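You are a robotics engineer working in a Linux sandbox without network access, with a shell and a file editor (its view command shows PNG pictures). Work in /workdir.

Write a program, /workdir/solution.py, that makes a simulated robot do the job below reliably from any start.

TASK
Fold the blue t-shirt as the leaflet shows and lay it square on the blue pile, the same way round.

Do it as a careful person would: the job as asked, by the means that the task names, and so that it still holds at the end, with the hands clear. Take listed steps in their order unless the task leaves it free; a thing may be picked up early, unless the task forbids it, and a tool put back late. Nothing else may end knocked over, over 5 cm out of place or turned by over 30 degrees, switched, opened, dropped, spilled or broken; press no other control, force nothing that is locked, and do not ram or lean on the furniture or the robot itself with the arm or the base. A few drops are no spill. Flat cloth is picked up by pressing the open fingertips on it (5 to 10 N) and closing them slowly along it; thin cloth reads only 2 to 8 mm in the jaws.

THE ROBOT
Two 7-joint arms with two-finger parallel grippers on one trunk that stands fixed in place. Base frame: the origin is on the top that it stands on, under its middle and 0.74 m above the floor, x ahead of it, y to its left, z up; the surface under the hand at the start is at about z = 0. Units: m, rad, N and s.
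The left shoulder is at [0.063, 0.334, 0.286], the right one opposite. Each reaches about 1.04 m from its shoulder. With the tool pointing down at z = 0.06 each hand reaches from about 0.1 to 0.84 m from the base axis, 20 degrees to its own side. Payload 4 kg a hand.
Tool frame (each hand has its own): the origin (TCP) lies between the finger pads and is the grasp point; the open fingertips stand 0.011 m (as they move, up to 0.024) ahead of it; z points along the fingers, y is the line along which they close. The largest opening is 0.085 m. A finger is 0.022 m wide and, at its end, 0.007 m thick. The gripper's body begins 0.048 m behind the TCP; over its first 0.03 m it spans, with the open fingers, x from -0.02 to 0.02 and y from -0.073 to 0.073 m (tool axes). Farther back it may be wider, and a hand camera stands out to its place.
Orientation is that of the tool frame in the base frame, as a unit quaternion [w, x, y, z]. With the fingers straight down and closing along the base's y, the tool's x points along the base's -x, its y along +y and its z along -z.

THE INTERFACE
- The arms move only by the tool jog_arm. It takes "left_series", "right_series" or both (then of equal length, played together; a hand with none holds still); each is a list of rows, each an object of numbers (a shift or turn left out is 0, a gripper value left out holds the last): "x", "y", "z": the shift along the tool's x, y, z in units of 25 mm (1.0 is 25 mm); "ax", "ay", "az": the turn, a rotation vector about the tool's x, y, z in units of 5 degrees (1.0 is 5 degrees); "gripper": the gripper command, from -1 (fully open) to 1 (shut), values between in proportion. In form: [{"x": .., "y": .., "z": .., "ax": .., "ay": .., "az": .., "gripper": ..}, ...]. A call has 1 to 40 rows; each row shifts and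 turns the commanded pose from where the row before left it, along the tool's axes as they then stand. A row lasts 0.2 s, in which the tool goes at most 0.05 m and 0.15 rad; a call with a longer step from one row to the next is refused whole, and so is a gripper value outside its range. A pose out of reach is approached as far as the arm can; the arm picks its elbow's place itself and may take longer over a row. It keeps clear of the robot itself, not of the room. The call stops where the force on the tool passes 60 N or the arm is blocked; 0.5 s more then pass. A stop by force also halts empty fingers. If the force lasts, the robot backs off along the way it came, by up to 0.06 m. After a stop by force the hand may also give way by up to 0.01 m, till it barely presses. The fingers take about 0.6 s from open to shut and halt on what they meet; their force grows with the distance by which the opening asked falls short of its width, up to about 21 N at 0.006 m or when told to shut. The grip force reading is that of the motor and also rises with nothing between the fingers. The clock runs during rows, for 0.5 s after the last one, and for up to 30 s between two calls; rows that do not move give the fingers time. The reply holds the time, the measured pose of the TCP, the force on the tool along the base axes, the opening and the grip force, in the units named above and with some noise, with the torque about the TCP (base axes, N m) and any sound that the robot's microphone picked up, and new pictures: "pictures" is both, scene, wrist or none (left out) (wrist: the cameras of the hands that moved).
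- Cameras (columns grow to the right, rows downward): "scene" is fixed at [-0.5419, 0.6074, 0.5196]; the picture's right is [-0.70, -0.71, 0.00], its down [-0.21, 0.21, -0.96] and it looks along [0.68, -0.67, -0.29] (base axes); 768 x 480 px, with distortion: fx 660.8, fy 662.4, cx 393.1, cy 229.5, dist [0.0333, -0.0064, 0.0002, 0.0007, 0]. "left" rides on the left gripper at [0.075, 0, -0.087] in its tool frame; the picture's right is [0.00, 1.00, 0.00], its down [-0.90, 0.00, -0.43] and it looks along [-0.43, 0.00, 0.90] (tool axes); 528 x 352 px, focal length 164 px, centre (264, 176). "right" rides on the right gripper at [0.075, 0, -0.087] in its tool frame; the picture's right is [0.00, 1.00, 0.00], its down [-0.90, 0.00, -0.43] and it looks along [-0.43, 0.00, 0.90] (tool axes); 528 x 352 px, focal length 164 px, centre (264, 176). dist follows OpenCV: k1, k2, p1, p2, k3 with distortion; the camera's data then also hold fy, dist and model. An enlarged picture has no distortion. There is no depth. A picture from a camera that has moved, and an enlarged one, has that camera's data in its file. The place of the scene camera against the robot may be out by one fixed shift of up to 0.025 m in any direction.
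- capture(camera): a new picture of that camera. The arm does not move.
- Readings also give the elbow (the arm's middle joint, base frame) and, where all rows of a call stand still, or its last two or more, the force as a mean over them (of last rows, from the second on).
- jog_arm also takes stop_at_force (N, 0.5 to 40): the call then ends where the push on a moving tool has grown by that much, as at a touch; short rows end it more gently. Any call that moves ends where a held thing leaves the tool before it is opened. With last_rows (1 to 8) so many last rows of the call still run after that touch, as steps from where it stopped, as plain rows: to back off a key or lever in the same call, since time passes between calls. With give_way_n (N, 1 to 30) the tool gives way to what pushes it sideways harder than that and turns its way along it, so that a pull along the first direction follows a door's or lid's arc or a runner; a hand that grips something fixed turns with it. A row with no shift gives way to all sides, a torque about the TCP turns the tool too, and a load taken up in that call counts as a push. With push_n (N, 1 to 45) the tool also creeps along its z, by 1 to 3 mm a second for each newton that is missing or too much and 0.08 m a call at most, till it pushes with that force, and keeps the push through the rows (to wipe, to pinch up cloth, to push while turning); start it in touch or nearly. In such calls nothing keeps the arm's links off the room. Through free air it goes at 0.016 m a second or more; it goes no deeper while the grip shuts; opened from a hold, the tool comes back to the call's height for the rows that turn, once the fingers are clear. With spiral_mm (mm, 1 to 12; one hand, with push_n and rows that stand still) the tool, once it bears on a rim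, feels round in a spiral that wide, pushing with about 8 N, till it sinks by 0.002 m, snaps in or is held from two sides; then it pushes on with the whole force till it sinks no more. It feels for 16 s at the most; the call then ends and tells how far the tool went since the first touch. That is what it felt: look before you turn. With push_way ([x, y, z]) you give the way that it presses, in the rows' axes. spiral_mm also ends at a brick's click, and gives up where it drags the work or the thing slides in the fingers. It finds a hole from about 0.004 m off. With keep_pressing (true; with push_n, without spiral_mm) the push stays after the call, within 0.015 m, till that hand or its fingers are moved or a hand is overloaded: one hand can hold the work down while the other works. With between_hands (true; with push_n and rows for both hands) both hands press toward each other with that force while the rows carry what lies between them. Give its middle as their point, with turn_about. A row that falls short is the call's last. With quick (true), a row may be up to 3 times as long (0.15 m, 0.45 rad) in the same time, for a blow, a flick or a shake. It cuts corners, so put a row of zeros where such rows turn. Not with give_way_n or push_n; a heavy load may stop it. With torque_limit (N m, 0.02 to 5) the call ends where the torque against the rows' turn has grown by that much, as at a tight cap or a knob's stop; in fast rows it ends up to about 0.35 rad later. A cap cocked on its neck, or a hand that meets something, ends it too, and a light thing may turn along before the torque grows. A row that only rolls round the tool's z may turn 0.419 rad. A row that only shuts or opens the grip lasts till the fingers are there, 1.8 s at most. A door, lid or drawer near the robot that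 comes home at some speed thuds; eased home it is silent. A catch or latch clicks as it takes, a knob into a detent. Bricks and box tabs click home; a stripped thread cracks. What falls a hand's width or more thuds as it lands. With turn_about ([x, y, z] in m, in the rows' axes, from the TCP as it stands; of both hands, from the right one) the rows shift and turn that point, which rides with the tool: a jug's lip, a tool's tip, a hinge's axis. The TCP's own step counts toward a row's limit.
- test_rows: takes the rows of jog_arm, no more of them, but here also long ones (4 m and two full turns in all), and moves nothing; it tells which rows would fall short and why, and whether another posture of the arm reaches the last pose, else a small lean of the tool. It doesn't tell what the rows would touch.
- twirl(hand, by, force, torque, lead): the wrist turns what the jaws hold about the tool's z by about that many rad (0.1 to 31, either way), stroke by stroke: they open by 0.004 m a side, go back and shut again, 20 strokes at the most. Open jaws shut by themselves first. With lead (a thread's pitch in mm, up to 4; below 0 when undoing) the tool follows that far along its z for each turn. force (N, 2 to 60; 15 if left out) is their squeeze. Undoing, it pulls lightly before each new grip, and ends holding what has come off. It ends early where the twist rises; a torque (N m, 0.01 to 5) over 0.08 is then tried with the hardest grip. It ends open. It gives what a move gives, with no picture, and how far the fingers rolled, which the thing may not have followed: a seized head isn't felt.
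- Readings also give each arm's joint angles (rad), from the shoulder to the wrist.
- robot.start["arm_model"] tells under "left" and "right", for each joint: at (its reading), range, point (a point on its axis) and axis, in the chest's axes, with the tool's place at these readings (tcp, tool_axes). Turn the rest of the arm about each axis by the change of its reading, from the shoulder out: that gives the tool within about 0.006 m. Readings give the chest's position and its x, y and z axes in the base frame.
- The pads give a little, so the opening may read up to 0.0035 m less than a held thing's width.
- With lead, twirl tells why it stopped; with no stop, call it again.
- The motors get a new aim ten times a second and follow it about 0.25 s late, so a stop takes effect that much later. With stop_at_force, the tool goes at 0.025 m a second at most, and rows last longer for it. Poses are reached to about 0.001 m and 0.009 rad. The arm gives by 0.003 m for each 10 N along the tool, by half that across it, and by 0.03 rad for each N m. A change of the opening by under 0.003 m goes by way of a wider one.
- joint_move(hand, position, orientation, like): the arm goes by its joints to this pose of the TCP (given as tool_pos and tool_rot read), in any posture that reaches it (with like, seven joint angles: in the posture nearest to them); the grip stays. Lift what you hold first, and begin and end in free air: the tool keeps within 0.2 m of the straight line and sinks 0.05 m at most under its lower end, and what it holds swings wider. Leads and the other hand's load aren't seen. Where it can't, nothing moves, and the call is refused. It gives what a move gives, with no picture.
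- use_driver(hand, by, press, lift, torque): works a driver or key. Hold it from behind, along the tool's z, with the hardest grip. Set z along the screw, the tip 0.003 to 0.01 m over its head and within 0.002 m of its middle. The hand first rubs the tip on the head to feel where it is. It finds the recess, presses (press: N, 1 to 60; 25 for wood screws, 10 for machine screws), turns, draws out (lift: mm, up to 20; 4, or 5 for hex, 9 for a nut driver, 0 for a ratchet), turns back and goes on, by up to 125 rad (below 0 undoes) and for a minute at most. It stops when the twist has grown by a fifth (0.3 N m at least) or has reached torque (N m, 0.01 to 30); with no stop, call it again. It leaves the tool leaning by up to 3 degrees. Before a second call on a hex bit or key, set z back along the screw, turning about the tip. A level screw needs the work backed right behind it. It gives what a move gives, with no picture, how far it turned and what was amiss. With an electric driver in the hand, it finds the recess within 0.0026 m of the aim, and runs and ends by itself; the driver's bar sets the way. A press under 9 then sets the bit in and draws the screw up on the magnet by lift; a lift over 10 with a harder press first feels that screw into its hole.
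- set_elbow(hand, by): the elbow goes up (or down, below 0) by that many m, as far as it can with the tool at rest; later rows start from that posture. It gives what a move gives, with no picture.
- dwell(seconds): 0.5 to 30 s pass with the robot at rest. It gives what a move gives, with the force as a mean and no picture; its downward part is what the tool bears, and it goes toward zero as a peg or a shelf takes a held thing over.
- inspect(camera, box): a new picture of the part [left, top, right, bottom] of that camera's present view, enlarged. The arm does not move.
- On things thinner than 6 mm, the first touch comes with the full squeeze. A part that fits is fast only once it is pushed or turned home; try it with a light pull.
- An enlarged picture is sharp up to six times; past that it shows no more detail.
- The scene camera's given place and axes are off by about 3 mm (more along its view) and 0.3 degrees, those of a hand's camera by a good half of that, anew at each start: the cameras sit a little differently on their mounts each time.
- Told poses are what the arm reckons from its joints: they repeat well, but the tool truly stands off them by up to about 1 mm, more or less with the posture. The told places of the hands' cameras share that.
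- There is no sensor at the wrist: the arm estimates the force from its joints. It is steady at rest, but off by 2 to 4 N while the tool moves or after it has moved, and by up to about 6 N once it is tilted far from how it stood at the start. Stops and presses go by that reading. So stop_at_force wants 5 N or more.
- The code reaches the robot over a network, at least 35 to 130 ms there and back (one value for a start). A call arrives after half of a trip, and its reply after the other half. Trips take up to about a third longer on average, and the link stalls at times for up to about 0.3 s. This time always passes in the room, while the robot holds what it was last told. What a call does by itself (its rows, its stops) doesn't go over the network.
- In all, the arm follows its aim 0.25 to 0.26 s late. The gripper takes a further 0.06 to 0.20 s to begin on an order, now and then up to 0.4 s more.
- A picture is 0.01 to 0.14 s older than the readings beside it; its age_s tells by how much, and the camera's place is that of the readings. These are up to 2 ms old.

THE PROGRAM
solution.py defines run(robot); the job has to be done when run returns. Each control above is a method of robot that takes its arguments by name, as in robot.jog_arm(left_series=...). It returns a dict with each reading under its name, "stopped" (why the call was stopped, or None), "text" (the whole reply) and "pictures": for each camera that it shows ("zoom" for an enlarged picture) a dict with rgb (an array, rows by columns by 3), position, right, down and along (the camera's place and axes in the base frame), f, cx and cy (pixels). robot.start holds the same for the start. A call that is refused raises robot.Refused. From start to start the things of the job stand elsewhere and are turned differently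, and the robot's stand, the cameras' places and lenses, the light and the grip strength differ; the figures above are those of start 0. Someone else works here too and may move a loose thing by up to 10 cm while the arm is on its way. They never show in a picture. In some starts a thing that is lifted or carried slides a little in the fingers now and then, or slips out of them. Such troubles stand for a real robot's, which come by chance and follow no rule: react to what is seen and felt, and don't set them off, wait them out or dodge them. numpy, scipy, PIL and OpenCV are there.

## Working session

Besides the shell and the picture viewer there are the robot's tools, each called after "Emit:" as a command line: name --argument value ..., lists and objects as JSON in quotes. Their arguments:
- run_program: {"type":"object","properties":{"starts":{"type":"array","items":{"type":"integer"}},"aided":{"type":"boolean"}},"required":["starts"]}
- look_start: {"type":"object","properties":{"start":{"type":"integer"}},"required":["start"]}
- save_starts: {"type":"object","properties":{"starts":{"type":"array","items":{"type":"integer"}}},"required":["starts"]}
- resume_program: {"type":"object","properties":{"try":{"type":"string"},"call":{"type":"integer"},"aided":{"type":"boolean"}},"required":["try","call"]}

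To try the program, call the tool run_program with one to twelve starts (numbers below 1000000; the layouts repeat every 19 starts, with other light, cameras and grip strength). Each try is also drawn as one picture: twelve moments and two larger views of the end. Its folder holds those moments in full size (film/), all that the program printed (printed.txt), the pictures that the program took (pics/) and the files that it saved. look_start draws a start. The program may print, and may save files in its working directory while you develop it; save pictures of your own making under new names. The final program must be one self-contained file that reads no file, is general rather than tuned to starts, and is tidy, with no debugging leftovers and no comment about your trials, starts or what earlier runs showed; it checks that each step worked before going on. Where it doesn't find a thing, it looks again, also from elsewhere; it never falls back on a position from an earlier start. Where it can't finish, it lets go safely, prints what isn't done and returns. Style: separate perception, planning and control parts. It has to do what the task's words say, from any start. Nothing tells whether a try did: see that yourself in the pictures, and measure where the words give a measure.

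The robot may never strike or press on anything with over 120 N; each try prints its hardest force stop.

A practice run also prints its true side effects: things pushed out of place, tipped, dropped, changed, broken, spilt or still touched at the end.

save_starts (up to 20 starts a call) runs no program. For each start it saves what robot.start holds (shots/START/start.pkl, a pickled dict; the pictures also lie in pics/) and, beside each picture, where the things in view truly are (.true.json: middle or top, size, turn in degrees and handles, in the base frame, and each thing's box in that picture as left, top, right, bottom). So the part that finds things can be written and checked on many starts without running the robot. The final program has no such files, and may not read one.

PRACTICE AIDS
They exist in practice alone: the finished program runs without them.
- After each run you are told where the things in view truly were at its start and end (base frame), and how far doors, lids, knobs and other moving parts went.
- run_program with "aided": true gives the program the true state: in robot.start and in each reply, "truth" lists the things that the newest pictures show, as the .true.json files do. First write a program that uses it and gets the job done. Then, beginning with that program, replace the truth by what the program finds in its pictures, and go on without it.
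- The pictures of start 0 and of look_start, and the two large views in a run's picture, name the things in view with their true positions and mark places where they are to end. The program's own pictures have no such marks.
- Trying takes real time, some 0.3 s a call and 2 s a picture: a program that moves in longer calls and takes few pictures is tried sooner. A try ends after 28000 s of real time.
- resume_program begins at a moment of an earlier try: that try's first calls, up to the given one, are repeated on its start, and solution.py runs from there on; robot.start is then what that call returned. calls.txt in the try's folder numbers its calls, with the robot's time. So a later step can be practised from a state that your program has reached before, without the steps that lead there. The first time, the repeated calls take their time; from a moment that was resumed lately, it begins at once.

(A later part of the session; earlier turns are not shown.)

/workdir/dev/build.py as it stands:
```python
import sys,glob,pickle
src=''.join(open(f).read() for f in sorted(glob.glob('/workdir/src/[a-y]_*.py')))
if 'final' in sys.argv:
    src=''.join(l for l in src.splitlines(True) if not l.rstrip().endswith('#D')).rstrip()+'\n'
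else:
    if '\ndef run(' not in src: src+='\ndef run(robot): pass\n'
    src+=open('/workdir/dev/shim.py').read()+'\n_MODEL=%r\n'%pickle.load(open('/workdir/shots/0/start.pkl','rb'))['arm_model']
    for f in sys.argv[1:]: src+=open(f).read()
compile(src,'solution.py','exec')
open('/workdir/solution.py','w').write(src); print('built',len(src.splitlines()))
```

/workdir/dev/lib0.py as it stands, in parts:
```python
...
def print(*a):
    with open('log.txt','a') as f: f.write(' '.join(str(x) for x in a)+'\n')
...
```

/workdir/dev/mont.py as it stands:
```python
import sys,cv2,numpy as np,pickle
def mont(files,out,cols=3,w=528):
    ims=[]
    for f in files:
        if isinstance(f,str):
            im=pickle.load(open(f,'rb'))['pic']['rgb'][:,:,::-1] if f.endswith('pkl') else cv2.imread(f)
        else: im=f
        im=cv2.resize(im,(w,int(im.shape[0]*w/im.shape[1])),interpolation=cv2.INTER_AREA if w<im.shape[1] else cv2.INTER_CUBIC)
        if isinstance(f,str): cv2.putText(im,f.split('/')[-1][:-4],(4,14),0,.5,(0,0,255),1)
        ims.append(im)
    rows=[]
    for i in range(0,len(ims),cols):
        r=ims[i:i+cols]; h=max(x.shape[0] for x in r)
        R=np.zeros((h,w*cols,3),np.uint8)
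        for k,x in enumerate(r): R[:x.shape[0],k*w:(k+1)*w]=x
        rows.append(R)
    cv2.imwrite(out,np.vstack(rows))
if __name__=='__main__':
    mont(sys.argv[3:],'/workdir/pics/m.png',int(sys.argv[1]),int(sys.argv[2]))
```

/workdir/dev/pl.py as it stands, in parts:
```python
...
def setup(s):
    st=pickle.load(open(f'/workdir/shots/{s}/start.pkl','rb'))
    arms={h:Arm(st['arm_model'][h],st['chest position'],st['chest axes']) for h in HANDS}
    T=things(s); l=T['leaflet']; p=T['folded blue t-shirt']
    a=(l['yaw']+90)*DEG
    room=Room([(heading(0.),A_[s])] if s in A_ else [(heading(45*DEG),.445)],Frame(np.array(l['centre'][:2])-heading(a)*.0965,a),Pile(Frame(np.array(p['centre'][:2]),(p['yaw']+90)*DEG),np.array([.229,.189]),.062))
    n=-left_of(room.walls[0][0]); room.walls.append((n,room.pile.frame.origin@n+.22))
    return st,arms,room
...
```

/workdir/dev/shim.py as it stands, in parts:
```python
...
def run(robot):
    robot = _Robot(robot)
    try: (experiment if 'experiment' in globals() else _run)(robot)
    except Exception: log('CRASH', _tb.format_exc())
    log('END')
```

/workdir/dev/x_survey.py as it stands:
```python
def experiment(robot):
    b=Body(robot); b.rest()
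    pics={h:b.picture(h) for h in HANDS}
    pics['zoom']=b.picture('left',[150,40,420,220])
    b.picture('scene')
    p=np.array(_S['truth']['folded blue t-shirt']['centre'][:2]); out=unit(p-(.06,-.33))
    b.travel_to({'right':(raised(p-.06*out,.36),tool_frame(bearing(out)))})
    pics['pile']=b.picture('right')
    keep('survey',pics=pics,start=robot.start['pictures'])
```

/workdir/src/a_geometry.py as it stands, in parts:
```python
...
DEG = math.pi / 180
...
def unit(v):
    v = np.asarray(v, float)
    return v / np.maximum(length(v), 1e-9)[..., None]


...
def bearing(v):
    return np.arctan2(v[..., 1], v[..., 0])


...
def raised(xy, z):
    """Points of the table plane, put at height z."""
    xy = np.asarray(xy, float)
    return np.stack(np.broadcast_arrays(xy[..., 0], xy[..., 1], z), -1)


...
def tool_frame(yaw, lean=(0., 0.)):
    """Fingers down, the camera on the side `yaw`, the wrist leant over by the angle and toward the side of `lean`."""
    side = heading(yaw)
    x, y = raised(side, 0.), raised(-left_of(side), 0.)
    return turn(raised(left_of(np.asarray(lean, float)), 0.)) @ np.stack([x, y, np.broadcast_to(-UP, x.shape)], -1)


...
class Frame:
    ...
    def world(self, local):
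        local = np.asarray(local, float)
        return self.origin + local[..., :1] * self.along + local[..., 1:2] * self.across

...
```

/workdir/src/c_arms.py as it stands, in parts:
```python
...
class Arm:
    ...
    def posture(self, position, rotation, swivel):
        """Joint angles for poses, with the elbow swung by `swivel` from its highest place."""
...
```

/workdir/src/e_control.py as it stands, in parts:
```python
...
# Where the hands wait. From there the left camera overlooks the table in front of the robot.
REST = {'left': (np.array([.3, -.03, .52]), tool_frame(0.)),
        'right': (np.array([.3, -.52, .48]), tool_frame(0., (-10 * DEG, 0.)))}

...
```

Emit:
run_program --starts '[19,20,22,24,26,27,28,29,30,33,34,35]' --aided true

```text
start 19: the program ran to its end; ended at 9 s after 5 calls; force stops 0; side effects: none; picture: runs/020_start19/film.png
truly, at the start (base frame, m): blue t-shirt middle [0.209, -0.053, 0.026], its own corners (two of the hem, then the upper outer ends) [[0.226, -0.061, 0.001], [0.197, -0.001, 0.001], [0.179, 0.037, 0.005], [0.268, -0.132, 0.001]], the middle of its top edge [0.219, 0.062, 0.001], 24% lying open; leaflet middle [0.479, -0.477, 0.133], turned -89.0 degrees; folded blue t-shirt middle [0.135, -0.567, 0.052], turned -64.0 degrees; folded blue t-shirt middle [0.145, -0.568, 0.031], turned -63.0 degrees; folded blue t-shirt middle [0.138, -0.566, 0.01], turned -66.0 degrees
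truly, at the end (base frame, m): blue t-shirt middle [0.209, -0.053, 0.026], its own corners (two of the hem, then the upper outer ends) [[0.226, -0.061, 0.001], [0.197, -0.001, 0.001], [0.179, 0.037, 0.005], [0.268, -0.132, 0.001]], the middle of its top edge [0.219, 0.062, 0.001], 24% lying open; leaflet middle [0.479, -0.477, 0.133], turned -89.0 degrees; folded blue t-shirt middle [0.135, -0.567, 0.052], turned -64.0 degrees; folded blue t-shirt middle [0.145, -0.568, 0.031], turned -63.0 degrees; folded blue t-shirt middle [0.138, -0.566, 0.01], turned -66.0 degrees

start 20: the program ran to its end; ended at 9 s after 5 calls; force stops 0; side effects: none; picture: runs/020_start20/film.png
truly, at the start (base frame, m): blue t-shirt middle [0.19, -0.152, 0.026], its own corners (two of the hem, then the upper outer ends) [[0.204, -0.139, 0.001], [0.137, -0.144, 0.001], [0.095, -0.148, 0.005], [0.285, -0.125, 0.001]], the middle of its top edge [0.087, -0.102, 0.001], 24% lying open; folded blue t-shirt middle [0.406, -0.399, 0.052], turned -58.0 degrees; folded blue t-shirt middle [0.42, -0.4, 0.031], turned -57.0 degrees; folded blue t-shirt middle [0.41, -0.397, 0.01], turned -60.0 degrees; leaflet middle [0.637, -0.228, 0.133], turned -44.0 degrees
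truly, at the end (base frame, m): blue t-shirt middle [0.19, -0.152, 0.026], its own corners (two of the hem, then the upper outer ends) [[0.204, -0.139, 0.001], [0.137, -0.144, 0.001], [0.095, -0.148, 0.005], [0.285, -0.125, 0.001]], the middle of its top edge [0.087, -0.102, 0.001], 24% lying open; folded blue t-shirt middle [0.406, -0.399, 0.052], turned -58.0 degrees; folded blue t-shirt middle [0.42, -0.4, 0.031], turned -57.0 degrees; folded blue t-shirt middle [0.41, -0.397, 0.01], turned -60.0 degrees

start 22: the program ran to its end; ended at 9 s after 5 calls; force stops 0; side effects: none; picture: runs/020_start22/film.png
truly, at the start (base frame, m): blue t-shirt middle [0.137, -0.124, 0.026], its own corners (two of the hem, then the upper outer ends) [[0.153, -0.133, 0.001], [0.128, -0.071, 0.001], [0.111, -0.033, 0.005], [0.192, -0.206, 0.001]], the middle of its top edge [0.153, -0.01, 0.001], 24% lying open; leaflet middle [0.447, -0.425, 0.133], turned -97.0 degrees; folded blue t-shirt middle [0.061, -0.564, 0.052], turned -99.0 degrees; folded blue t-shirt middle [0.071, -0.574, 0.031], turned -98.0 degrees
truly, at the end (base frame, m): blue t-shirt middle [0.137, -0.124, 0.026], its own corners (two of the hem, then the upper outer ends) [[0.153, -0.133, 0.001], [0.128, -0.071, 0.001], [0.111, -0.033, 0.005], [0.192, -0.206, 0.001]], the middle of its top edge [0.153, -0.01, 0.001], 24% lying open; leaflet middle [0.447, -0.425, 0.133], turned -97.0 degrees; folded blue t-shirt middle [0.061, -0.564, 0.052], turned -99.0 degrees; folded blue t-shirt middle [0.071, -0.574, 0.031], turned -98.0 degrees

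start 24: the program ran to its end; ended at 9 s after 5 calls; force stops 0; side effects: none; picture: runs/020_start24/film.png
truly, at the start (base frame, m): blue t-shirt middle [0.215, -0.159, 0.026], its own corners (two of the hem, then the upper outer ends) [[0.23, -0.148, 0.001], [0.164, -0.141, 0.001], [0.122, -0.138, 0.005], [0.313, -0.149, 0.001]], the middle of its top edge [0.122, -0.091, 0.001], 24% lying open; folded blue t-shirt middle [0.399, -0.437, 0.052], turned -44.0 degrees; folded blue t-shirt middle [0.408, -0.428, 0.031], turned -43.0 degrees; folded blue t-shirt middle [0.4, -0.431, 0.01], turned -45.0 degrees; leaflet middle [0.679, -0.307, 0.133], turned -35.0 degrees
truly, at the end (base frame, m): blue t-shirt middle [0.215, -0.159, 0.026], its own corners (two of the hem, then the upper outer ends) [[0.23, -0.148, 0.001], [0.164, -0.141, 0.001], [0.122, -0.138, 0.005], [0.313, -0.149, 0.001]], the middle of its top edge [0.122, -0.091, 0.001], 24% lying open; folded blue t-shirt middle [0.399, -0.437, 0.052], turned -44.0 degrees; folded blue t-shirt middle [0.408, -0.428, 0.031], turned -43.0 degrees; folded blue t-shirt middle [0.4, -0.431, 0.01], turned -45.0 degrees; leaflet middle [0.679, -0.307, 0.133], turned -35.0 degrees

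start 26: the program ran to its end; ended at 9 s after 5 calls; force stops 0; side effects: none; picture: runs/020_start26/film.png
truly, at the start (base frame, m): blue t-shirt middle [0.242, -0.038, 0.026], its own corners (two of the hem, then the upper outer ends) [[0.26, -0.043, 0.001], [0.22, 0.011, 0.001], [0.195, 0.044, 0.005], [0.315, -0.105, 0.001]], the middle of its top edge [0.23, 0.076, 0.001], 24% lying open; leaflet middle [0.466, -0.44, 0.133], turned -97.0 degrees; folded blue t-shirt middle [0.132, -0.539, 0.052], turned -75.0 degrees
truly, at the end (base frame, m): blue t-shirt middle [0.242, -0.038, 0.026], its own corners (two of the hem, then the upper outer ends) [[0.26, -0.043, 0.001], [0.22, 0.011, 0.001], [0.195, 0.044, 0.005], [0.315, -0.105, 0.001]], the middle of its top edge [0.23, 0.076, 0.001], 24% lying open; leaflet middle [0.466, -0.44, 0.133], turned -97.0 degrees; folded blue t-shirt middle [0.132, -0.539, 0.052], turned -75.0 degrees

start 27: the program ran to its end; ended at 9 s after 5 calls; force stops 0; side effects: none; picture: runs/020_start27/film.png
truly, at the start (base frame, m): blue t-shirt middle [0.236, -0.145, 0.026], its own corners (two of the hem, then the upper outer ends) [[0.254, -0.14, 0.001], [0.192, -0.115, 0.001], [0.153, -0.1, 0.005], [0.333, -0.164, 0.001]], the middle of its top edge [0.166, -0.054, 0.001], 24% lying open; folded blue t-shirt middle [0.511, -0.522, 0.052], turned -33.0 degrees; folded blue t-shirt middle [0.516, -0.51, 0.031], turned -32.0 degrees; folded blue t-shirt middle [0.508, -0.511, 0.01], turned -35.0 degrees; leaflet middle [0.583, -0.173, 0.133], turned -47.0 degrees
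truly, at the end (base frame, m): blue t-shirt middle [0.236, -0.145, 0.026], its own corners (two of the hem, then the upper outer ends) [[0.254, -0.14, 0.001], [0.192, -0.115, 0.001], [0.153, -0.1, 0.005], [0.333, -0.164, 0.001]], the middle of its top edge [0.166, -0.054, 0.001], 24% lying open; folded blue t-shirt middle [0.511, -0.522, 0.052], turned -33.0 degrees; folded blue t-shirt middle [0.516, -0.51, 0.031], turned -32.0 degrees; folded blue t-shirt middle [0.508, -0.511, 0.01], turned -35.0 degrees; leaflet middle [0.583, -0.173, 0.133], turned -47.0 degrees

start 28: the program ran to its end; ended at 10 s after 5 calls; force stops 0; side effects: none; picture: runs/020_start28/film.png
truly, at the start (base frame, m): blue t-shirt middle [0.121, -0.162, 0.026], its own corners (two of the hem, then the upper outer ends) [[0.137, -0.152, 0.001], [0.071, -0.144, 0.001], [0.029, -0.139, 0.005], [0.22, -0.154, 0.001]], the middle of its top edge [0.029, -0.092, 0.001], 24% lying open; folded blue t-shirt middle [0.455, -0.523, 0.052], turned -60.0 degrees; folded blue t-shirt middle [0.467, -0.524, 0.031], turned -58.0 degrees; folded blue t-shirt middle [0.458, -0.521, 0.01], turned -61.0 degrees; leaflet middle [0.597, -0.17, 0.133], turned -36.0 degrees
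truly, at the end (base frame, m): blue t-shirt middle [0.121, -0.162, 0.026], its own corners (two of the hem, then the upper outer ends) [[0.137, -0.152, 0.001], [0.071, -0.144, 0.001], [0.029, -0.139, 0.005], [0.22, -0.154, 0.001]], the middle of its top edge [0.029, -0.092, 0.001], 24% lying open; folded blue t-shirt middle [0.455, -0.523, 0.052], turned -60.0 degrees; folded blue t-shirt middle [0.467, -0.524, 0.031], turned -58.0 degrees; folded blue t-shirt middle [0.458, -0.521, 0.01], turned -61.0 degrees

start 29: the program ran to its end; ended at 9 s after 5 calls; force stops 0; side effects: none; picture: runs/020_start29/film.png
truly, at the start (base frame, m): blue t-shirt middle [0.145, -0.066, 0.026], its own corners (two of the hem, then the upper outer ends) [[0.164, -0.065, 0.001], [0.11, -0.026, 0.001], [0.075, -0.002, 0.005], [0.235, -0.106, 0.001]], the middle of its top edge [0.098, 0.039, 0.001], 24% lying open; leaflet middle [0.422, -0.421, 0.133], turned -74.0 degrees; folded blue t-shirt middle [0.079, -0.586, 0.052], turned -108.0 degrees
truly, at the end (base frame, m): blue t-shirt middle [0.145, -0.066, 0.026], its own corners (two of the hem, then the upper outer ends) [[0.164, -0.065, 0.001], [0.11, -0.026, 0.001], [0.075, -0.002, 0.005], [0.235, -0.106, 0.001]], the middle of its top edge [0.098, 0.039, 0.001], 24% lying open; leaflet middle [0.422, -0.421, 0.133], turned -74.0 degrees; folded blue t-shirt middle [0.079, -0.586, 0.052], turned -108.0 degrees

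start 30: the program ran to its end; ended at 9 s after 5 calls; force stops 0; side effects: none; picture: runs/020_start30/film.png
truly, at the start (base frame, m): blue t-shirt middle [0.193, -0.165, 0.026], its own corners (two of the hem, then the upper outer ends) [[0.21, -0.173, 0.001], [0.183, -0.112, 0.001], [0.165, -0.074, 0.005], [0.251, -0.245, 0.001]], the middle of its top edge [0.206, -0.05, 0.001], 24% lying open; leaflet middle [0.387, -0.605, 0.133], turned -89.0 degrees
truly, at the end (base frame, m): blue t-shirt middle [0.193, -0.165, 0.026], its own corners (two of the hem, then the upper outer ends) [[0.21, -0.173, 0.001], [0.183, -0.112, 0.001], [0.165, -0.074, 0.005], [0.251, -0.245, 0.001]], the middle of its top edge [0.206, -0.05, 0.001], 24% lying open; leaflet middle [0.387, -0.605, 0.133], turned -89.0 degrees

start 33: the program ran to its end; ended at 9 s after 5 calls; force stops 0; side effects: none; picture: runs/020_start33/film.png
truly, at the start (base frame, m): blue t-shirt middle [0.206, -0.12, 0.026], its own corners (two of the hem, then the upper outer ends) [[0.223, -0.112, 0.001], [0.158, -0.097, 0.001], [0.117, -0.088, 0.005], [0.305, -0.124, 0.001]], the middle of its top edge [0.123, -0.041, 0.001], 24% lying open; folded blue t-shirt middle [0.439, -0.519, 0.052], turned -30.0 degrees; folded blue t-shirt middle [0.445, -0.509, 0.031], turned -28.0 degrees; folded blue t-shirt middle [0.436, -0.51, 0.01], turned -31.0 degrees; leaflet middle [0.613, -0.256, 0.133], turned -44.0 degrees
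truly, at the end (base frame, m): blue t-shirt middle [0.206, -0.12, 0.026], its own corners (two of the hem, then the upper outer ends) [[0.223, -0.112, 0.001], [0.158, -0.097, 0.001], [0.117, -0.088, 0.005], [0.305, -0.124, 0.001]], the middle of its top edge [0.123, -0.041, 0.001], 24% lying open; folded blue t-shirt middle [0.439, -0.519, 0.052], turned -30.0 degrees; folded blue t-shirt middle [0.445, -0.509, 0.031], turned -28.0 degrees; folded blue t-shirt middle [0.436, -0.51, 0.01], turned -31.0 degrees; leaflet middle [0.613, -0.256, 0.133], turned -44.0 degrees

start 34: the program ran to its end; ended at 9 s after 5 calls; force stops 0; side effects: none; picture: runs/020_start34/film.png
truly, at the start (base frame, m): blue t-shirt middle [0.223, -0.116, 0.026], its own corners (two of the hem, then the upper outer ends) [[0.239, -0.106, 0.001], [0.173, -0.099, 0.001], [0.131, -0.094, 0.005], [0.321, -0.108, 0.001]], the middle of its top edge [0.131, -0.047, 0.001], 24% lying open; folded blue t-shirt middle [0.391, -0.494, 0.052], turned -28.0 degrees; folded blue t-shirt middle [0.398, -0.485, 0.031], turned -27.0 degrees; folded blue t-shirt middle [0.389, -0.486, 0.01], turned -29.0 degrees; leaflet middle [0.718, -0.286, 0.133], turned -47.0 degrees
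truly, at the end (base frame, m): blue t-shirt middle [0.223, -0.116, 0.026], its own corners (two of the hem, then the upper outer ends) [[0.239, -0.106, 0.001], [0.173, -0.099, 0.001], [0.131, -0.094, 0.005], [0.321, -0.108, 0.001]], the middle of its top edge [0.131, -0.047, 0.001], 24% lying open; folded blue t-shirt middle [0.391, -0.494, 0.052], turned -28.0 degrees; folded blue t-shirt middle [0.398, -0.485, 0.031], turned -27.0 degrees; folded blue t-shirt middle [0.389, -0.486, 0.01], turned -29.0 degrees; leaflet middle [0.718, -0.286, 0.133], turned -47.0 degrees

start 35: the program ran to its end; ended at 9 s after 5 calls; force stops 0; side effects: none; picture: runs/020_start35/film.png
truly, at the start (base frame, m): blue t-shirt middle [0.147, -0.173, 0.026], its own corners (two of the hem, then the upper outer ends) [[0.162, -0.162, 0.001], [0.095, -0.159, 0.001], [0.053, -0.158, 0.005], [0.244, -0.158, 0.001]], the middle of its top edge [0.05, -0.111, 0.001], 24% lying open; folded blue t-shirt middle [0.336, -0.474, 0.052], turned -39.0 degrees; folded blue t-shirt middle [0.341, -0.462, 0.031], turned -38.0 degrees; folded blue t-shirt middle [0.335, -0.465, 0.01], turned -40.0 degrees; leaflet middle [0.701, -0.332, 0.133], turned -36.0 degrees
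truly, at the end (base frame, m): blue t-shirt middle [0.147, -0.173, 0.026], its own corners (two of the hem, then the upper outer ends) [[0.162, -0.162, 0.001], [0.095, -0.159, 0.001], [0.053, -0.158, 0.005], [0.244, -0.158, 0.001]], the middle of its top edge [0.05, -0.111, 0.001], 24% lying open; folded blue t-shirt middle [0.336, -0.474, 0.052], turned -39.0 degrees; folded blue t-shirt middle [0.341, -0.462, 0.031], turned -38.0 degrees; folded blue t-shirt middle [0.335, -0.465, 0.01], turned -40.0 degrees; leaflet middle [0.701, -0.332, 0.133], turned -36.0 degrees
```

```bash
cd /workdir; cat runs/020_start26/log.txt; cat runs/020_start26/calls.txt; grep -h -e CRASH -e REFUSED -e '|' runs/020*/log.txt | sort | uniq -c
```

```text
[0 t0 r0] travel ['left', 'right'] gap 0.026
[1 t0 r0] REFUSED joint_move it found no way there; nothing moved
[2 t6 r10]   . joi l [0.391, 0.004, 0.444] F[0, 1, 0] g85.3 r [0.431, -0.331, 0.312] F[0, -2, -2] g85.3
[3 t6 r11] REFUSED joint_move it found no way there; nothing moved
[4 t9 r15]   . joi l [0.348, -0.017, 0.483] F[-1, 0, 2] g85.3 r [0.431, -0.331, 0.312] F[0, -1, -2] g85.3
[5 t9 r16] REFUSED joint_move it found no way there; nothing moved
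[5 t9 r16] CRASH Traceback (most recent call last):
  File "solution.py", line 641, in swing
    self.reading = self.robot.joint_move(hand=hand, position=position.tolist(), like=posture.tolist(),
                   ~~~~~~~~~~~~~~~~~~~~~^^^^^^^^^^^^^^^^^^^^^^^^^^^^^^^^^^^^^^^^^^^^^^^^^^^^^^^^^^^^^^
                                         orientation=np.roll(Rotation.from_matrix(rotation).as_quat(), 1).tolist())
                                         ^^^^^^^^^^^^^^^^^^^^^^^^^^^^^^^^^^^^^^^^^^^^^^^^^^^^^^^^^^^^^^^^^^^^^^^^^^
  File "solution.py", line 715, in call
    try: rep = getattr(s.r, name)(**k)
               ~~~~~~~~~~~~~~~~~~^^^^^
           ~~~~~~~~~~~~^^
Refused: it found no way there; nothing moved

During handling of the above exception, another exception occurred:

Traceback (most recent call last):
  File "solution.py", line 641, in swing
    self.reading = self.robot.joint_move(hand=hand, position=position.tolist(), like=posture.tolist(),
                   ~~~~~~~~~~~~~~~~~~~~~^^^^^^^^^^^^^^^^^^^^^^^^^^^^^^^^^^^^^^^^^^^^^^^^^^^^^^^^^^^^^^
  File "solution.py", line 715, in call
    try: rep = getattr(s.r, name)(**k)
               ~~~~~~~~~~~~~~~~~~^^^^^
Refused: it found no way there; nothing moved

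During handling of the above exception, another exception occurred:

Traceback (most recent call last):
  File "solution.py", line 641, in swing
    self.reading = self.robot.joint_move(hand=hand, position=position.tolist(), like=posture.tolist(),
                   ~~~~~~~~~~~~~~~~~~~~~^^^^^^^^^^^^^^^^^^^^^^^^^^^^^^^^^^^^^^^^^^^^^^^^^^^^^^^^^^^^^^
  File "solution.py", line 715, in call
    try: rep = getattr(s.r, name)(**k)
               ~~~~~~~~~~~~~~~~~~^^^^^
Refused: it found no way there; nothing moved

The above exception was the direct cause of the following exception:

Traceback (most recent call last):
  File "solution.py", line 728, in run
    try: (experiment if 'experiment' in globals() else _run)(robot)
         ~~~~~~~~~~~~~~~~~~~~~~~~~~~~~~~~~~~~~~~~~~~~~~~~~~~^^^^^^^
  File "solution.py", line 734, in experiment
    b=Body(robot); b.rest()
                   ~~~~~~^^
  File "solution.py", line 675, in rest
    self.travel_to(REST)
    ~~~~~~~~~~~~~~^^^^^^
  File "solution.py", line 671, in travel_to
    self.travel({hand: self.arms[hand].posture(position[None], rotation[None], np.zeros(1))[0]
    ~~~~~~~~~~~^^^^^^^^^^^^^^^^^^^^^^^^^^^^^^^^^^^^^^^^^^^^^^^^^^^^^^^^^^^^^^^^^^^^^^^^^^^^^^^
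  File "solution.py", line 668, in travel
    self.swing(hand, posture)
    ~~~~~~~~~~^^^^^^^^^^^^^^^
  File "solution.py", line 647, in swing
    self.swing(hand, posture, splits - 1)
    ~~~~~~~~~~^^^^^^^^^^^^^^^^^^^^^^^^^^^
  File "solution.py", line 647, in swing
    self.swing(hand, posture, splits - 1)
    ~~~~~~~~~~^^^^^^^^^^^^^^^^^^^^^^^^^^^
  File "solution.py", line 645, in swing
    raise Trouble(f'the {hand} arm cannot get there: {refusal}') from refusal
<run_path>.Trouble: the left arm cannot get there: it found no way there; nothing moved

[5 t9 r16] END
1 5.7 s joint_move
2 9.0 s joint_move
     11 [1 t0 r0] REFUSED joint_move it found no way there; nothing moved
      1 [1 t0 r1] REFUSED joint_move it found no way there; nothing moved
      3 [3 t6 r10] REFUSED joint_move it found no way there; nothing moved
      4 [3 t6 r11] REFUSED joint_move it found no way there; nothing moved
      1 [3 t6 r12] REFUSED joint_move it found no way there; nothing moved
      4 [3 t6 r9] REFUSED joint_move it found no way there; nothing moved
      1 [5 t10 r17] CRASH Traceback (most recent call last):
      1 [5 t10 r17] REFUSED joint_move it found no way there; nothing moved
      1 [5 t9 r13] CRASH Traceback (most recent call last):
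      1 [5 t9 r13] REFUSED joint_move it found no way there; nothing moved
      3 [5 t9 r14] CRASH Traceback (most recent call last):
      3 [5 t9 r14] REFUSED joint_move it found no way there; nothing moved
      4 [5 t9 r15] CRASH Traceback (most recent call last):
      4 [5 t9 r15] REFUSED joint_move it found no way there; nothing moved
      2 [5 t9 r16] CRASH Traceback (most recent call last):
      2 [5 t9 r16] REFUSED joint_move it found no way there; nothing moved
      1 [5 t9 r17] CRASH Traceback (most recent call last):
      1 [5 t9 r17] REFUSED joint_move it found no way there; nothing moved
```

```bash
cd /workdir; sed -i "s/np.array(\[.3, -.03, .52\]), tool_frame(0.)/np.array([.32, -.045, .48]), tool_frame(0.)/; s/np.array(\[.3, -.52, .48\])/np.array([.34, -.52, .45])/" src/e_control.py
sed -i "s/log('CRASH', _tb.format_exc())/log('CRASH', ' ~ '.join(l.strip() for l in _tb.format_exc().splitlines() if '^^' not in l)[-450:])/" dev/shim.py
sed -i "s/p-.06\*out,.36/p-.05*out,.33/" dev/x_survey.py
cd dev; python - <<'E'
from pl import *
st,arms,room=setup(5)
print(arms['left'].posture(np.array([[.3,-.03,.52]]),tool_frame(0.)[None],np.zeros(1)))
for h,(p,R) in REST.items(): print(arms[h].posture(p[None],R[None],np.zeros(1)))
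for s in(7,8,11):
    st,arms,room=setup(s);p=room.pile.frame.origin;out=unit(p-(.06,-.33))
    print(arms['right'].posture(raised(p-.05*out,.33)[None],tool_frame(bearing(out))[None],np.zeros(1)))
E
cd ..; python dev/build.py dev/x_survey.py
```

```text
[[ 0.98   0.386  0.     0.674 -0.     2.082 -0.979]]
[[ 0.962  0.4    0.     0.792 -0.     1.949 -0.961]]
[[-0.701 -0.036  0.003  1.453 -0.113  1.591  0.693]]
[[-1.239 -0.341  0.004  2.048  0.001  1.434  0.004]]
[[-0.405  0.312  0.001  1.409 -0.     1.421  0.003]]
[[-1.454 -0.336  0.004  2.047  0.001  1.431  0.004]]
built 741
```

Emit:
run_program --starts '[20,22,24,26,27,30,34,47]' --aided true

```text
start 20: the program ran to its end; ended at 24 s after 8 calls; force stops 0; side effects: none; picture: runs/021_start20/film.png
truly, at the start (base frame, m): blue t-shirt middle [0.19, -0.152, 0.026], its own corners (two of the hem, then the upper outer ends) [[0.204, -0.139, 0.001], [0.137, -0.144, 0.001], [0.095, -0.148, 0.005], [0.285, -0.125, 0.001]], the middle of its top edge [0.087, -0.102, 0.001], 24% lying open; folded blue t-shirt middle [0.406, -0.399, 0.052], turned -58.0 degrees; folded blue t-shirt middle [0.42, -0.4, 0.031], turned -57.0 degrees; folded blue t-shirt middle [0.41, -0.397, 0.01], turned -60.0 degrees; leaflet middle [0.637, -0.228, 0.133], turned -44.0 degrees
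truly, at the end (base frame, m): blue t-shirt middle [0.19, -0.152, 0.026], its own corners (two of the hem, then the upper outer ends) [[0.204, -0.139, 0.001], [0.137, -0.144, 0.001], [0.095, -0.148, 0.005], [0.285, -0.125, 0.001]], the middle of its top edge [0.087, -0.102, 0.001], 24% lying open; folded blue t-shirt middle [0.406, -0.399, 0.052], turned -58.0 degrees; folded blue t-shirt middle [0.42, -0.4, 0.031], turned -57.0 degrees; folded blue t-shirt middle [0.41, -0.397, 0.01], turned -60.0 degrees; leaflet middle [0.637, -0.228, 0.133], turned -44.0 degrees

start 22: the program ran to its end; ended at 24 s after 8 calls; force stops 0; side effects: none; picture: runs/021_start22/film.png
truly, at the start (base frame, m): blue t-shirt middle [0.137, -0.124, 0.026], its own corners (two of the hem, then the upper outer ends) [[0.153, -0.133, 0.001], [0.128, -0.071, 0.001], [0.111, -0.033, 0.005], [0.192, -0.206, 0.001]], the middle of its top edge [0.153, -0.01, 0.001], 24% lying open; leaflet middle [0.447, -0.425, 0.133], turned -97.0 degrees; folded blue t-shirt middle [0.061, -0.564, 0.052], turned -99.0 degrees; folded blue t-shirt middle [0.071, -0.574, 0.031], turned -98.0 degrees
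truly, at the end (base frame, m): blue t-shirt middle [0.137, -0.124, 0.026], its own corners (two of the hem, then the upper outer ends) [[0.153, -0.133, 0.001], [0.128, -0.071, 0.001], [0.111, -0.033, 0.005], [0.192, -0.206, 0.001]], the middle of its top edge [0.153, -0.01, 0.001], 24% lying open; folded blue t-shirt middle [0.061, -0.564, 0.052], turned -99.0 degrees; folded blue t-shirt middle [0.071, -0.574, 0.031], turned -98.0 degrees; folded blue t-shirt middle [0.065, -0.568, 0.01], turned -101.0 degrees

start 24: the program ran to its end; ended at 24 s after 8 calls; force stops 0; side effects: none; picture: runs/021_start24/film.png
truly, at the start (base frame, m): blue t-shirt middle [0.215, -0.159, 0.026], its own corners (two of the hem, then the upper outer ends) [[0.23, -0.148, 0.001], [0.164, -0.141, 0.001], [0.122, -0.138, 0.005], [0.313, -0.149, 0.001]], the middle of its top edge [0.122, -0.091, 0.001], 24% lying open; folded blue t-shirt middle [0.399, -0.437, 0.052], turned -44.0 degrees; folded blue t-shirt middle [0.408, -0.428, 0.031], turned -43.0 degrees; folded blue t-shirt middle [0.4, -0.431, 0.01], turned -45.0 degrees; leaflet middle [0.679, -0.307, 0.133], turned -35.0 degrees
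truly, at the end (base frame, m): blue t-shirt middle [0.215, -0.159, 0.026], its own corners (two of the hem, then the upper outer ends) [[0.23, -0.148, 0.001], [0.164, -0.141, 0.001], [0.122, -0.138, 0.005], [0.313, -0.149, 0.001]], the middle of its top edge [0.122, -0.091, 0.001], 24% lying open; folded blue t-shirt middle [0.399, -0.437, 0.052], turned -44.0 degrees; folded blue t-shirt middle [0.408, -0.428, 0.031], turned -43.0 degrees; folded blue t-shirt middle [0.4, -0.431, 0.01], turned -45.0 degrees; leaflet middle [0.679, -0.307, 0.133], turned -35.0 degrees

start 26: the program ran to its end; ended at 21 s after 8 calls; force stops 0; side effects: none; picture: runs/021_start26/film.png
truly, at the start (base frame, m): blue t-shirt middle [0.242, -0.038, 0.026], its own corners (two of the hem, then the upper outer ends) [[0.26, -0.043, 0.001], [0.22, 0.011, 0.001], [0.195, 0.044, 0.005], [0.315, -0.105, 0.001]], the middle of its top edge [0.23, 0.076, 0.001], 24% lying open; leaflet middle [0.466, -0.44, 0.133], turned -97.0 degrees; folded blue t-shirt middle [0.132, -0.539, 0.052], turned -75.0 degrees
truly, at the end (base frame, m): blue t-shirt middle [0.242, -0.038, 0.026], its own corners (two of the hem, then the upper outer ends) [[0.26, -0.043, 0.001], [0.22, 0.011, 0.001], [0.195, 0.044, 0.005], [0.315, -0.105, 0.001]], the middle of its top edge [0.23, 0.076, 0.001], 24% lying open; folded blue t-shirt middle [0.132, -0.539, 0.052], turned -75.0 degrees; folded blue t-shirt middle [0.143, -0.536, 0.031], turned -74.0 degrees; folded blue t-shirt middle [0.136, -0.53, 0.01], turned -76.0 degrees; leaflet middle [0.466, -0.44, 0.133], turned -97.0 degrees

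start 27: the program ran to its end; ended at 23 s after 8 calls; force stops 0; side effects: none; picture: runs/021_start27/film.png
truly, at the start (base frame, m): blue t-shirt middle [0.236, -0.145, 0.026], its own corners (two of the hem, then the upper outer ends) [[0.254, -0.14, 0.001], [0.192, -0.115, 0.001], [0.153, -0.1, 0.005], [0.333, -0.164, 0.001]], the middle of its top edge [0.166, -0.054, 0.001], 24% lying open; folded blue t-shirt middle [0.511, -0.522, 0.052], turned -33.0 degrees; folded blue t-shirt middle [0.516, -0.51, 0.031], turned -32.0 degrees; folded blue t-shirt middle [0.508, -0.511, 0.01], turned -35.0 degrees; leaflet middle [0.583, -0.173, 0.133], turned -47.0 degrees
truly, at the end (base frame, m): blue t-shirt middle [0.236, -0.145, 0.026], its own corners (two of the hem, then the upper outer ends) [[0.254, -0.14, 0.001], [0.192, -0.115, 0.001], [0.153, -0.1, 0.005], [0.333, -0.164, 0.001]], the middle of its top edge [0.166, -0.054, 0.001], 24% lying open; folded blue t-shirt middle [0.511, -0.522, 0.052], turned -33.0 degrees; folded blue t-shirt middle [0.516, -0.51, 0.031], turned -32.0 degrees; folded blue t-shirt middle [0.508, -0.511, 0.01], turned -35.0 degrees; leaflet middle [0.583, -0.173, 0.133], turned -47.0 degrees

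start 30: the program ran to its end; ended at 20 s after 6 calls; force stops 0; side effects: none; picture: runs/021_start30/film.png
truly, at the start (base frame, m): blue t-shirt middle [0.193, -0.165, 0.026], its own corners (two of the hem, then the upper outer ends) [[0.21, -0.173, 0.001], [0.183, -0.112, 0.001], [0.165, -0.074, 0.005], [0.251, -0.245, 0.001]], the middle of its top edge [0.206, -0.05, 0.001], 24% lying open; leaflet middle [0.387, -0.605, 0.133], turned -89.0 degrees
truly, at the end (base frame, m): blue t-shirt middle [0.193, -0.165, 0.026], its own corners (two of the hem, then the upper outer ends) [[0.21, -0.173, 0.001], [0.183, -0.112, 0.001], [0.165, -0.074, 0.005], [0.251, -0.245, 0.001]], the middle of its top edge [0.206, -0.05, 0.001], 24% lying open; leaflet middle [0.387, -0.605, 0.133], turned -89.0 degrees

start 34: the program ran to its end; ended at 23 s after 8 calls; force stops 0; side effects: none; picture: runs/021_start34/film.png
truly, at the start (base frame, m): blue t-shirt middle [0.223, -0.116, 0.026], its own corners (two of the hem, then the upper outer ends) [[0.239, -0.106, 0.001], [0.173, -0.099, 0.001], [0.131, -0.094, 0.005], [0.321, -0.108, 0.001]], the middle of its top edge [0.131, -0.047, 0.001], 24% lying open; folded blue t-shirt middle [0.391, -0.494, 0.052], turned -28.0 degrees; folded blue t-shirt middle [0.398, -0.485, 0.031], turned -27.0 degrees; folded blue t-shirt middle [0.389, -0.486, 0.01], turned -29.0 degrees; leaflet middle [0.718, -0.286, 0.133], turned -47.0 degrees
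truly, at the end (base frame, m): blue t-shirt middle [0.223, -0.116, 0.026], its own corners (two of the hem, then the upper outer ends) [[0.239, -0.106, 0.001], [0.173, -0.099, 0.001], [0.131, -0.094, 0.005], [0.321, -0.108, 0.001]], the middle of its top edge [0.131, -0.047, 0.001], 24% lying open; folded blue t-shirt middle [0.391, -0.494, 0.052], turned -28.0 degrees; folded blue t-shirt middle [0.398, -0.485, 0.031], turned -27.0 degrees; folded blue t-shirt middle [0.389, -0.486, 0.01], turned -29.0 degrees

start 47: the program ran to its end; ended at 23 s after 8 calls; force stops 0; side effects: none; picture: runs/021_start47/film.png
truly, at the start (base frame, m): blue t-shirt middle [0.121, -0.162, 0.026], its own corners (two of the hem, then the upper outer ends) [[0.137, -0.152, 0.001], [0.071, -0.144, 0.001], [0.029, -0.139, 0.005], [0.22, -0.154, 0.001]], the middle of its top edge [0.029, -0.092, 0.001], 24% lying open; folded blue t-shirt middle [0.455, -0.523, 0.052], turned -60.0 degrees; folded blue t-shirt middle [0.467, -0.524, 0.031], turned -58.0 degrees; folded blue t-shirt middle [0.458, -0.521, 0.01], turned -61.0 degrees; leaflet middle [0.597, -0.17, 0.133], turned -36.0 degrees
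truly, at the end (base frame, m): blue t-shirt middle [0.121, -0.162, 0.026], its own corners (two of the hem, then the upper outer ends) [[0.137, -0.152, 0.001], [0.071, -0.144, 0.001], [0.029, -0.139, 0.005], [0.22, -0.154, 0.001]], the middle of its top edge [0.029, -0.092, 0.001], 24% lying open; folded blue t-shirt middle [0.455, -0.523, 0.052], turned -60.0 degrees; folded blue t-shirt middle [0.467, -0.524, 0.031], turned -58.0 degrees; folded blue t-shirt middle [0.458, -0.521, 0.01], turned -61.0 degrees; leaflet middle [0.597, -0.17, 0.133], turned -36.0 degrees
```

```bash
cd /workdir; cat runs/021_start26/log.txt | cut -c1-200; grep -e CRASH -e REFUSED -e '|' runs/021*/log.txt | cut -c1-200|head; cd dev; python - <<'E'
from pl import *
ims=[]
for f in sorted(glob.glob('../runs/021*/*survey.pkl')):
    d=pickle.load(open(f,'rb'))
    ims+=[d['pics'][k]['rgb'][:,:,::-1] for k in('left','right','pile')]
    print(f,[(k,p['f'],p['cx'],'dist' in p) for k,p in d['pics'].items()])
mont(ims,'../pics/m.png',6,330)
E
```

```text
[0 t0 r0] travel ['left', 'right'] gap 0.026
[1 t11 r14]   . joi l [0.32, -0.045, 0.48] F[0, 0, 1] g85.3 r [0.431, -0.331, 0.312] F[1, -2, -1] g85.3
[2 t18 r29]   . joi l [0.32, -0.045, 0.48] F[0, 0, 2] g85.3 r [0.34, -0.521, 0.45] F[-3, 0, 1] g85.3
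[6 t18 r37] travel ['right'] gap 0.026
[7 t21 r40]   . joi l [0.32, -0.045, 0.48] F[-1, 1, 2] g85.3 r [0.116, -0.491, 0.33] F[0, -1, -1] g85.3
[8 t21 r42] KEEP 1 survey open 0.24 top 0.073
[8 t21 r42] END
runs/021_start30/log.txt:[6 t20 r40] CRASH Traceback (most recent call last): ~ File "solution.py", line 728, in run ~ try: (experiment if 'experiment' in globals() else _run)(robot) ~ File "solution.
../runs/021_start20/001_survey.pkl [('left', 164.1, 264.0, False), ('right', 164.1, 264.0, False), ('zoom', 321.0, 222.9, False), ('pile', 164.1, 264.0, False)]
../runs/021_start22/001_survey.pkl [('left', 164.1, 264.0, False), ('right', 164.1, 264.0, False), ('zoom', 321.0, 222.9, False), ('pile', 164.1, 264.0, False)]
../runs/021_start24/001_survey.pkl [('left', 164.1, 264.0, False), ('right', 164.1, 264.0, False), ('zoom', 321.0, 222.9, False), ('pile', 164.1, 264.0, False)]
../runs/021_start26/001_survey.pkl [('left', 164.1, 264.0, False), ('right', 164.1, 264.0, False), ('zoom', 321.0, 222.9, False), ('pile', 164.1, 264.0, False)]
../runs/021_start27/001_survey.pkl [('left', 164.1, 264.0, False), ('right', 164.1, 264.0, False), ('zoom', 321.0, 222.9, False), ('pile', 164.1, 264.0, False)]
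../runs/021_start34/001_survey.pkl [('left', 164.1, 264.0, False), ('right', 164.1, 264.0, False), ('zoom', 321.0, 222.9, False), ('pile', 164.1, 264.0, False)]
../runs/021_start47/001_survey.pkl [('left', 164.1, 264.0, False), ('right', 164.1, 264.0, False), ('zoom', 321.0, 222.9, False), ('pile', 164.1, 264.0, False)]
```

View /workdir/pics/m.png

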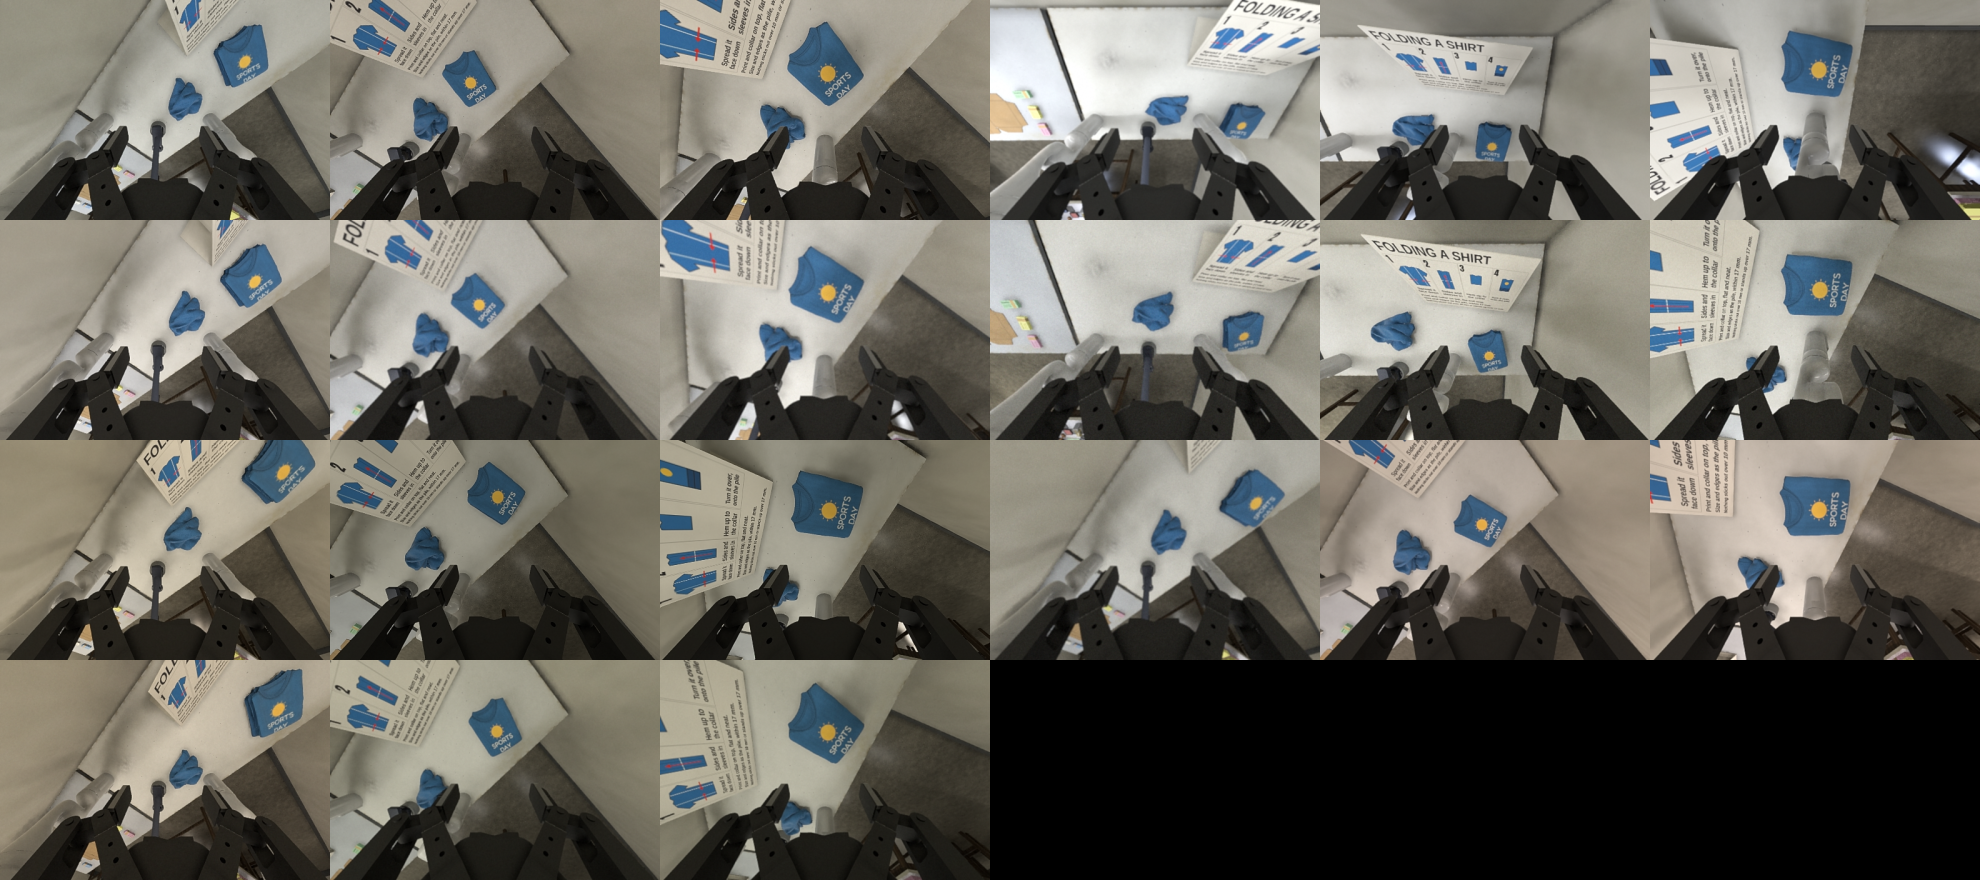

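```bash
cd /workdir/dev; cat > t3.py <<'E'
from pl import *
def project(pic,P):
    d=np.asarray(P,float)-pic['position']; z=np.maximum(d@pic['along'],1e-4)
    return np.stack([pic['cx']+pic['f']*(d@pic['right'])/z,pic['cy']+pic['f']*(d@pic['down'])/z],-1)
def samp(pic,P):
    uv=project(pic,P).astype(np.float32)-.5
    return cv2.remap(pic['rgb'],uv[...,0],uv[...,1],cv2.INTER_LINEAR)
d=pickle.load(open('../runs/021_start26/001_survey.pkl','rb')); st,arms,room=setup(7)
U,Wd=np.meshgrid(np.arange(.31,-.02,-.001),np.arange(.24,-.24,-.001),indexing='ij')
def card(pic,lean,b0): return samp(pic,raised(room.leaflet.world(np.stack([b0+U*math.sin(lean),Wd],-1)),U*math.cos(lean)))
best=[]
for lean in range(14,34,2):
  for b0 in np.arange(-.01,.021,.005):
    a,b,c=[card(p,lean*DEG,b0)[60:230,60:330].astype(float) for p in(d['pics']['right'],d['pics']['left'],d['start']['right'])]
    f=lambda a:(a[...,2]-a[...,0])/(a[...,2]+a[...,0]+12); m=(b.sum(-1)>0)
    best.append((np.corrcoef(f(a)[m],f(b)[m])[0,1],lean,b0))
print(sorted(best)[-4:]); _,lean,b0=max(best)
ims=[card(d['pics']['right'],lean*DEG,b0)[:,:,::-1]]
X,Y=np.meshgrid(np.arange(.95,-.2,-.004),np.arange(.6,-1.1,-.004),indexing='ij')
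for s in(26,22,24,27):
    d=pickle.load(open(f'../runs/021_start{s}/001_survey.pkl','rb'))
    for p in(d['start']['left'],d['pics']['left'],d['pics']['right'])[s==26:]: ims.append(samp(p,np.stack([X,Y,X*0],-1))[:,:,::-1])
mont(ims,'../pics/m.png',3,480)
E
python t3.py
```

```text
[(np.float64(0.8854830442253394), 28, np.float64(0.004999999999999999)), (np.float64(0.899917452065425), 28, np.float64(0.0)), (np.float64(0.9238845667174064), 26, np.float64(0.01)), (np.float64(0.9588281462946053), 30, np.float64(-0.005))]
```

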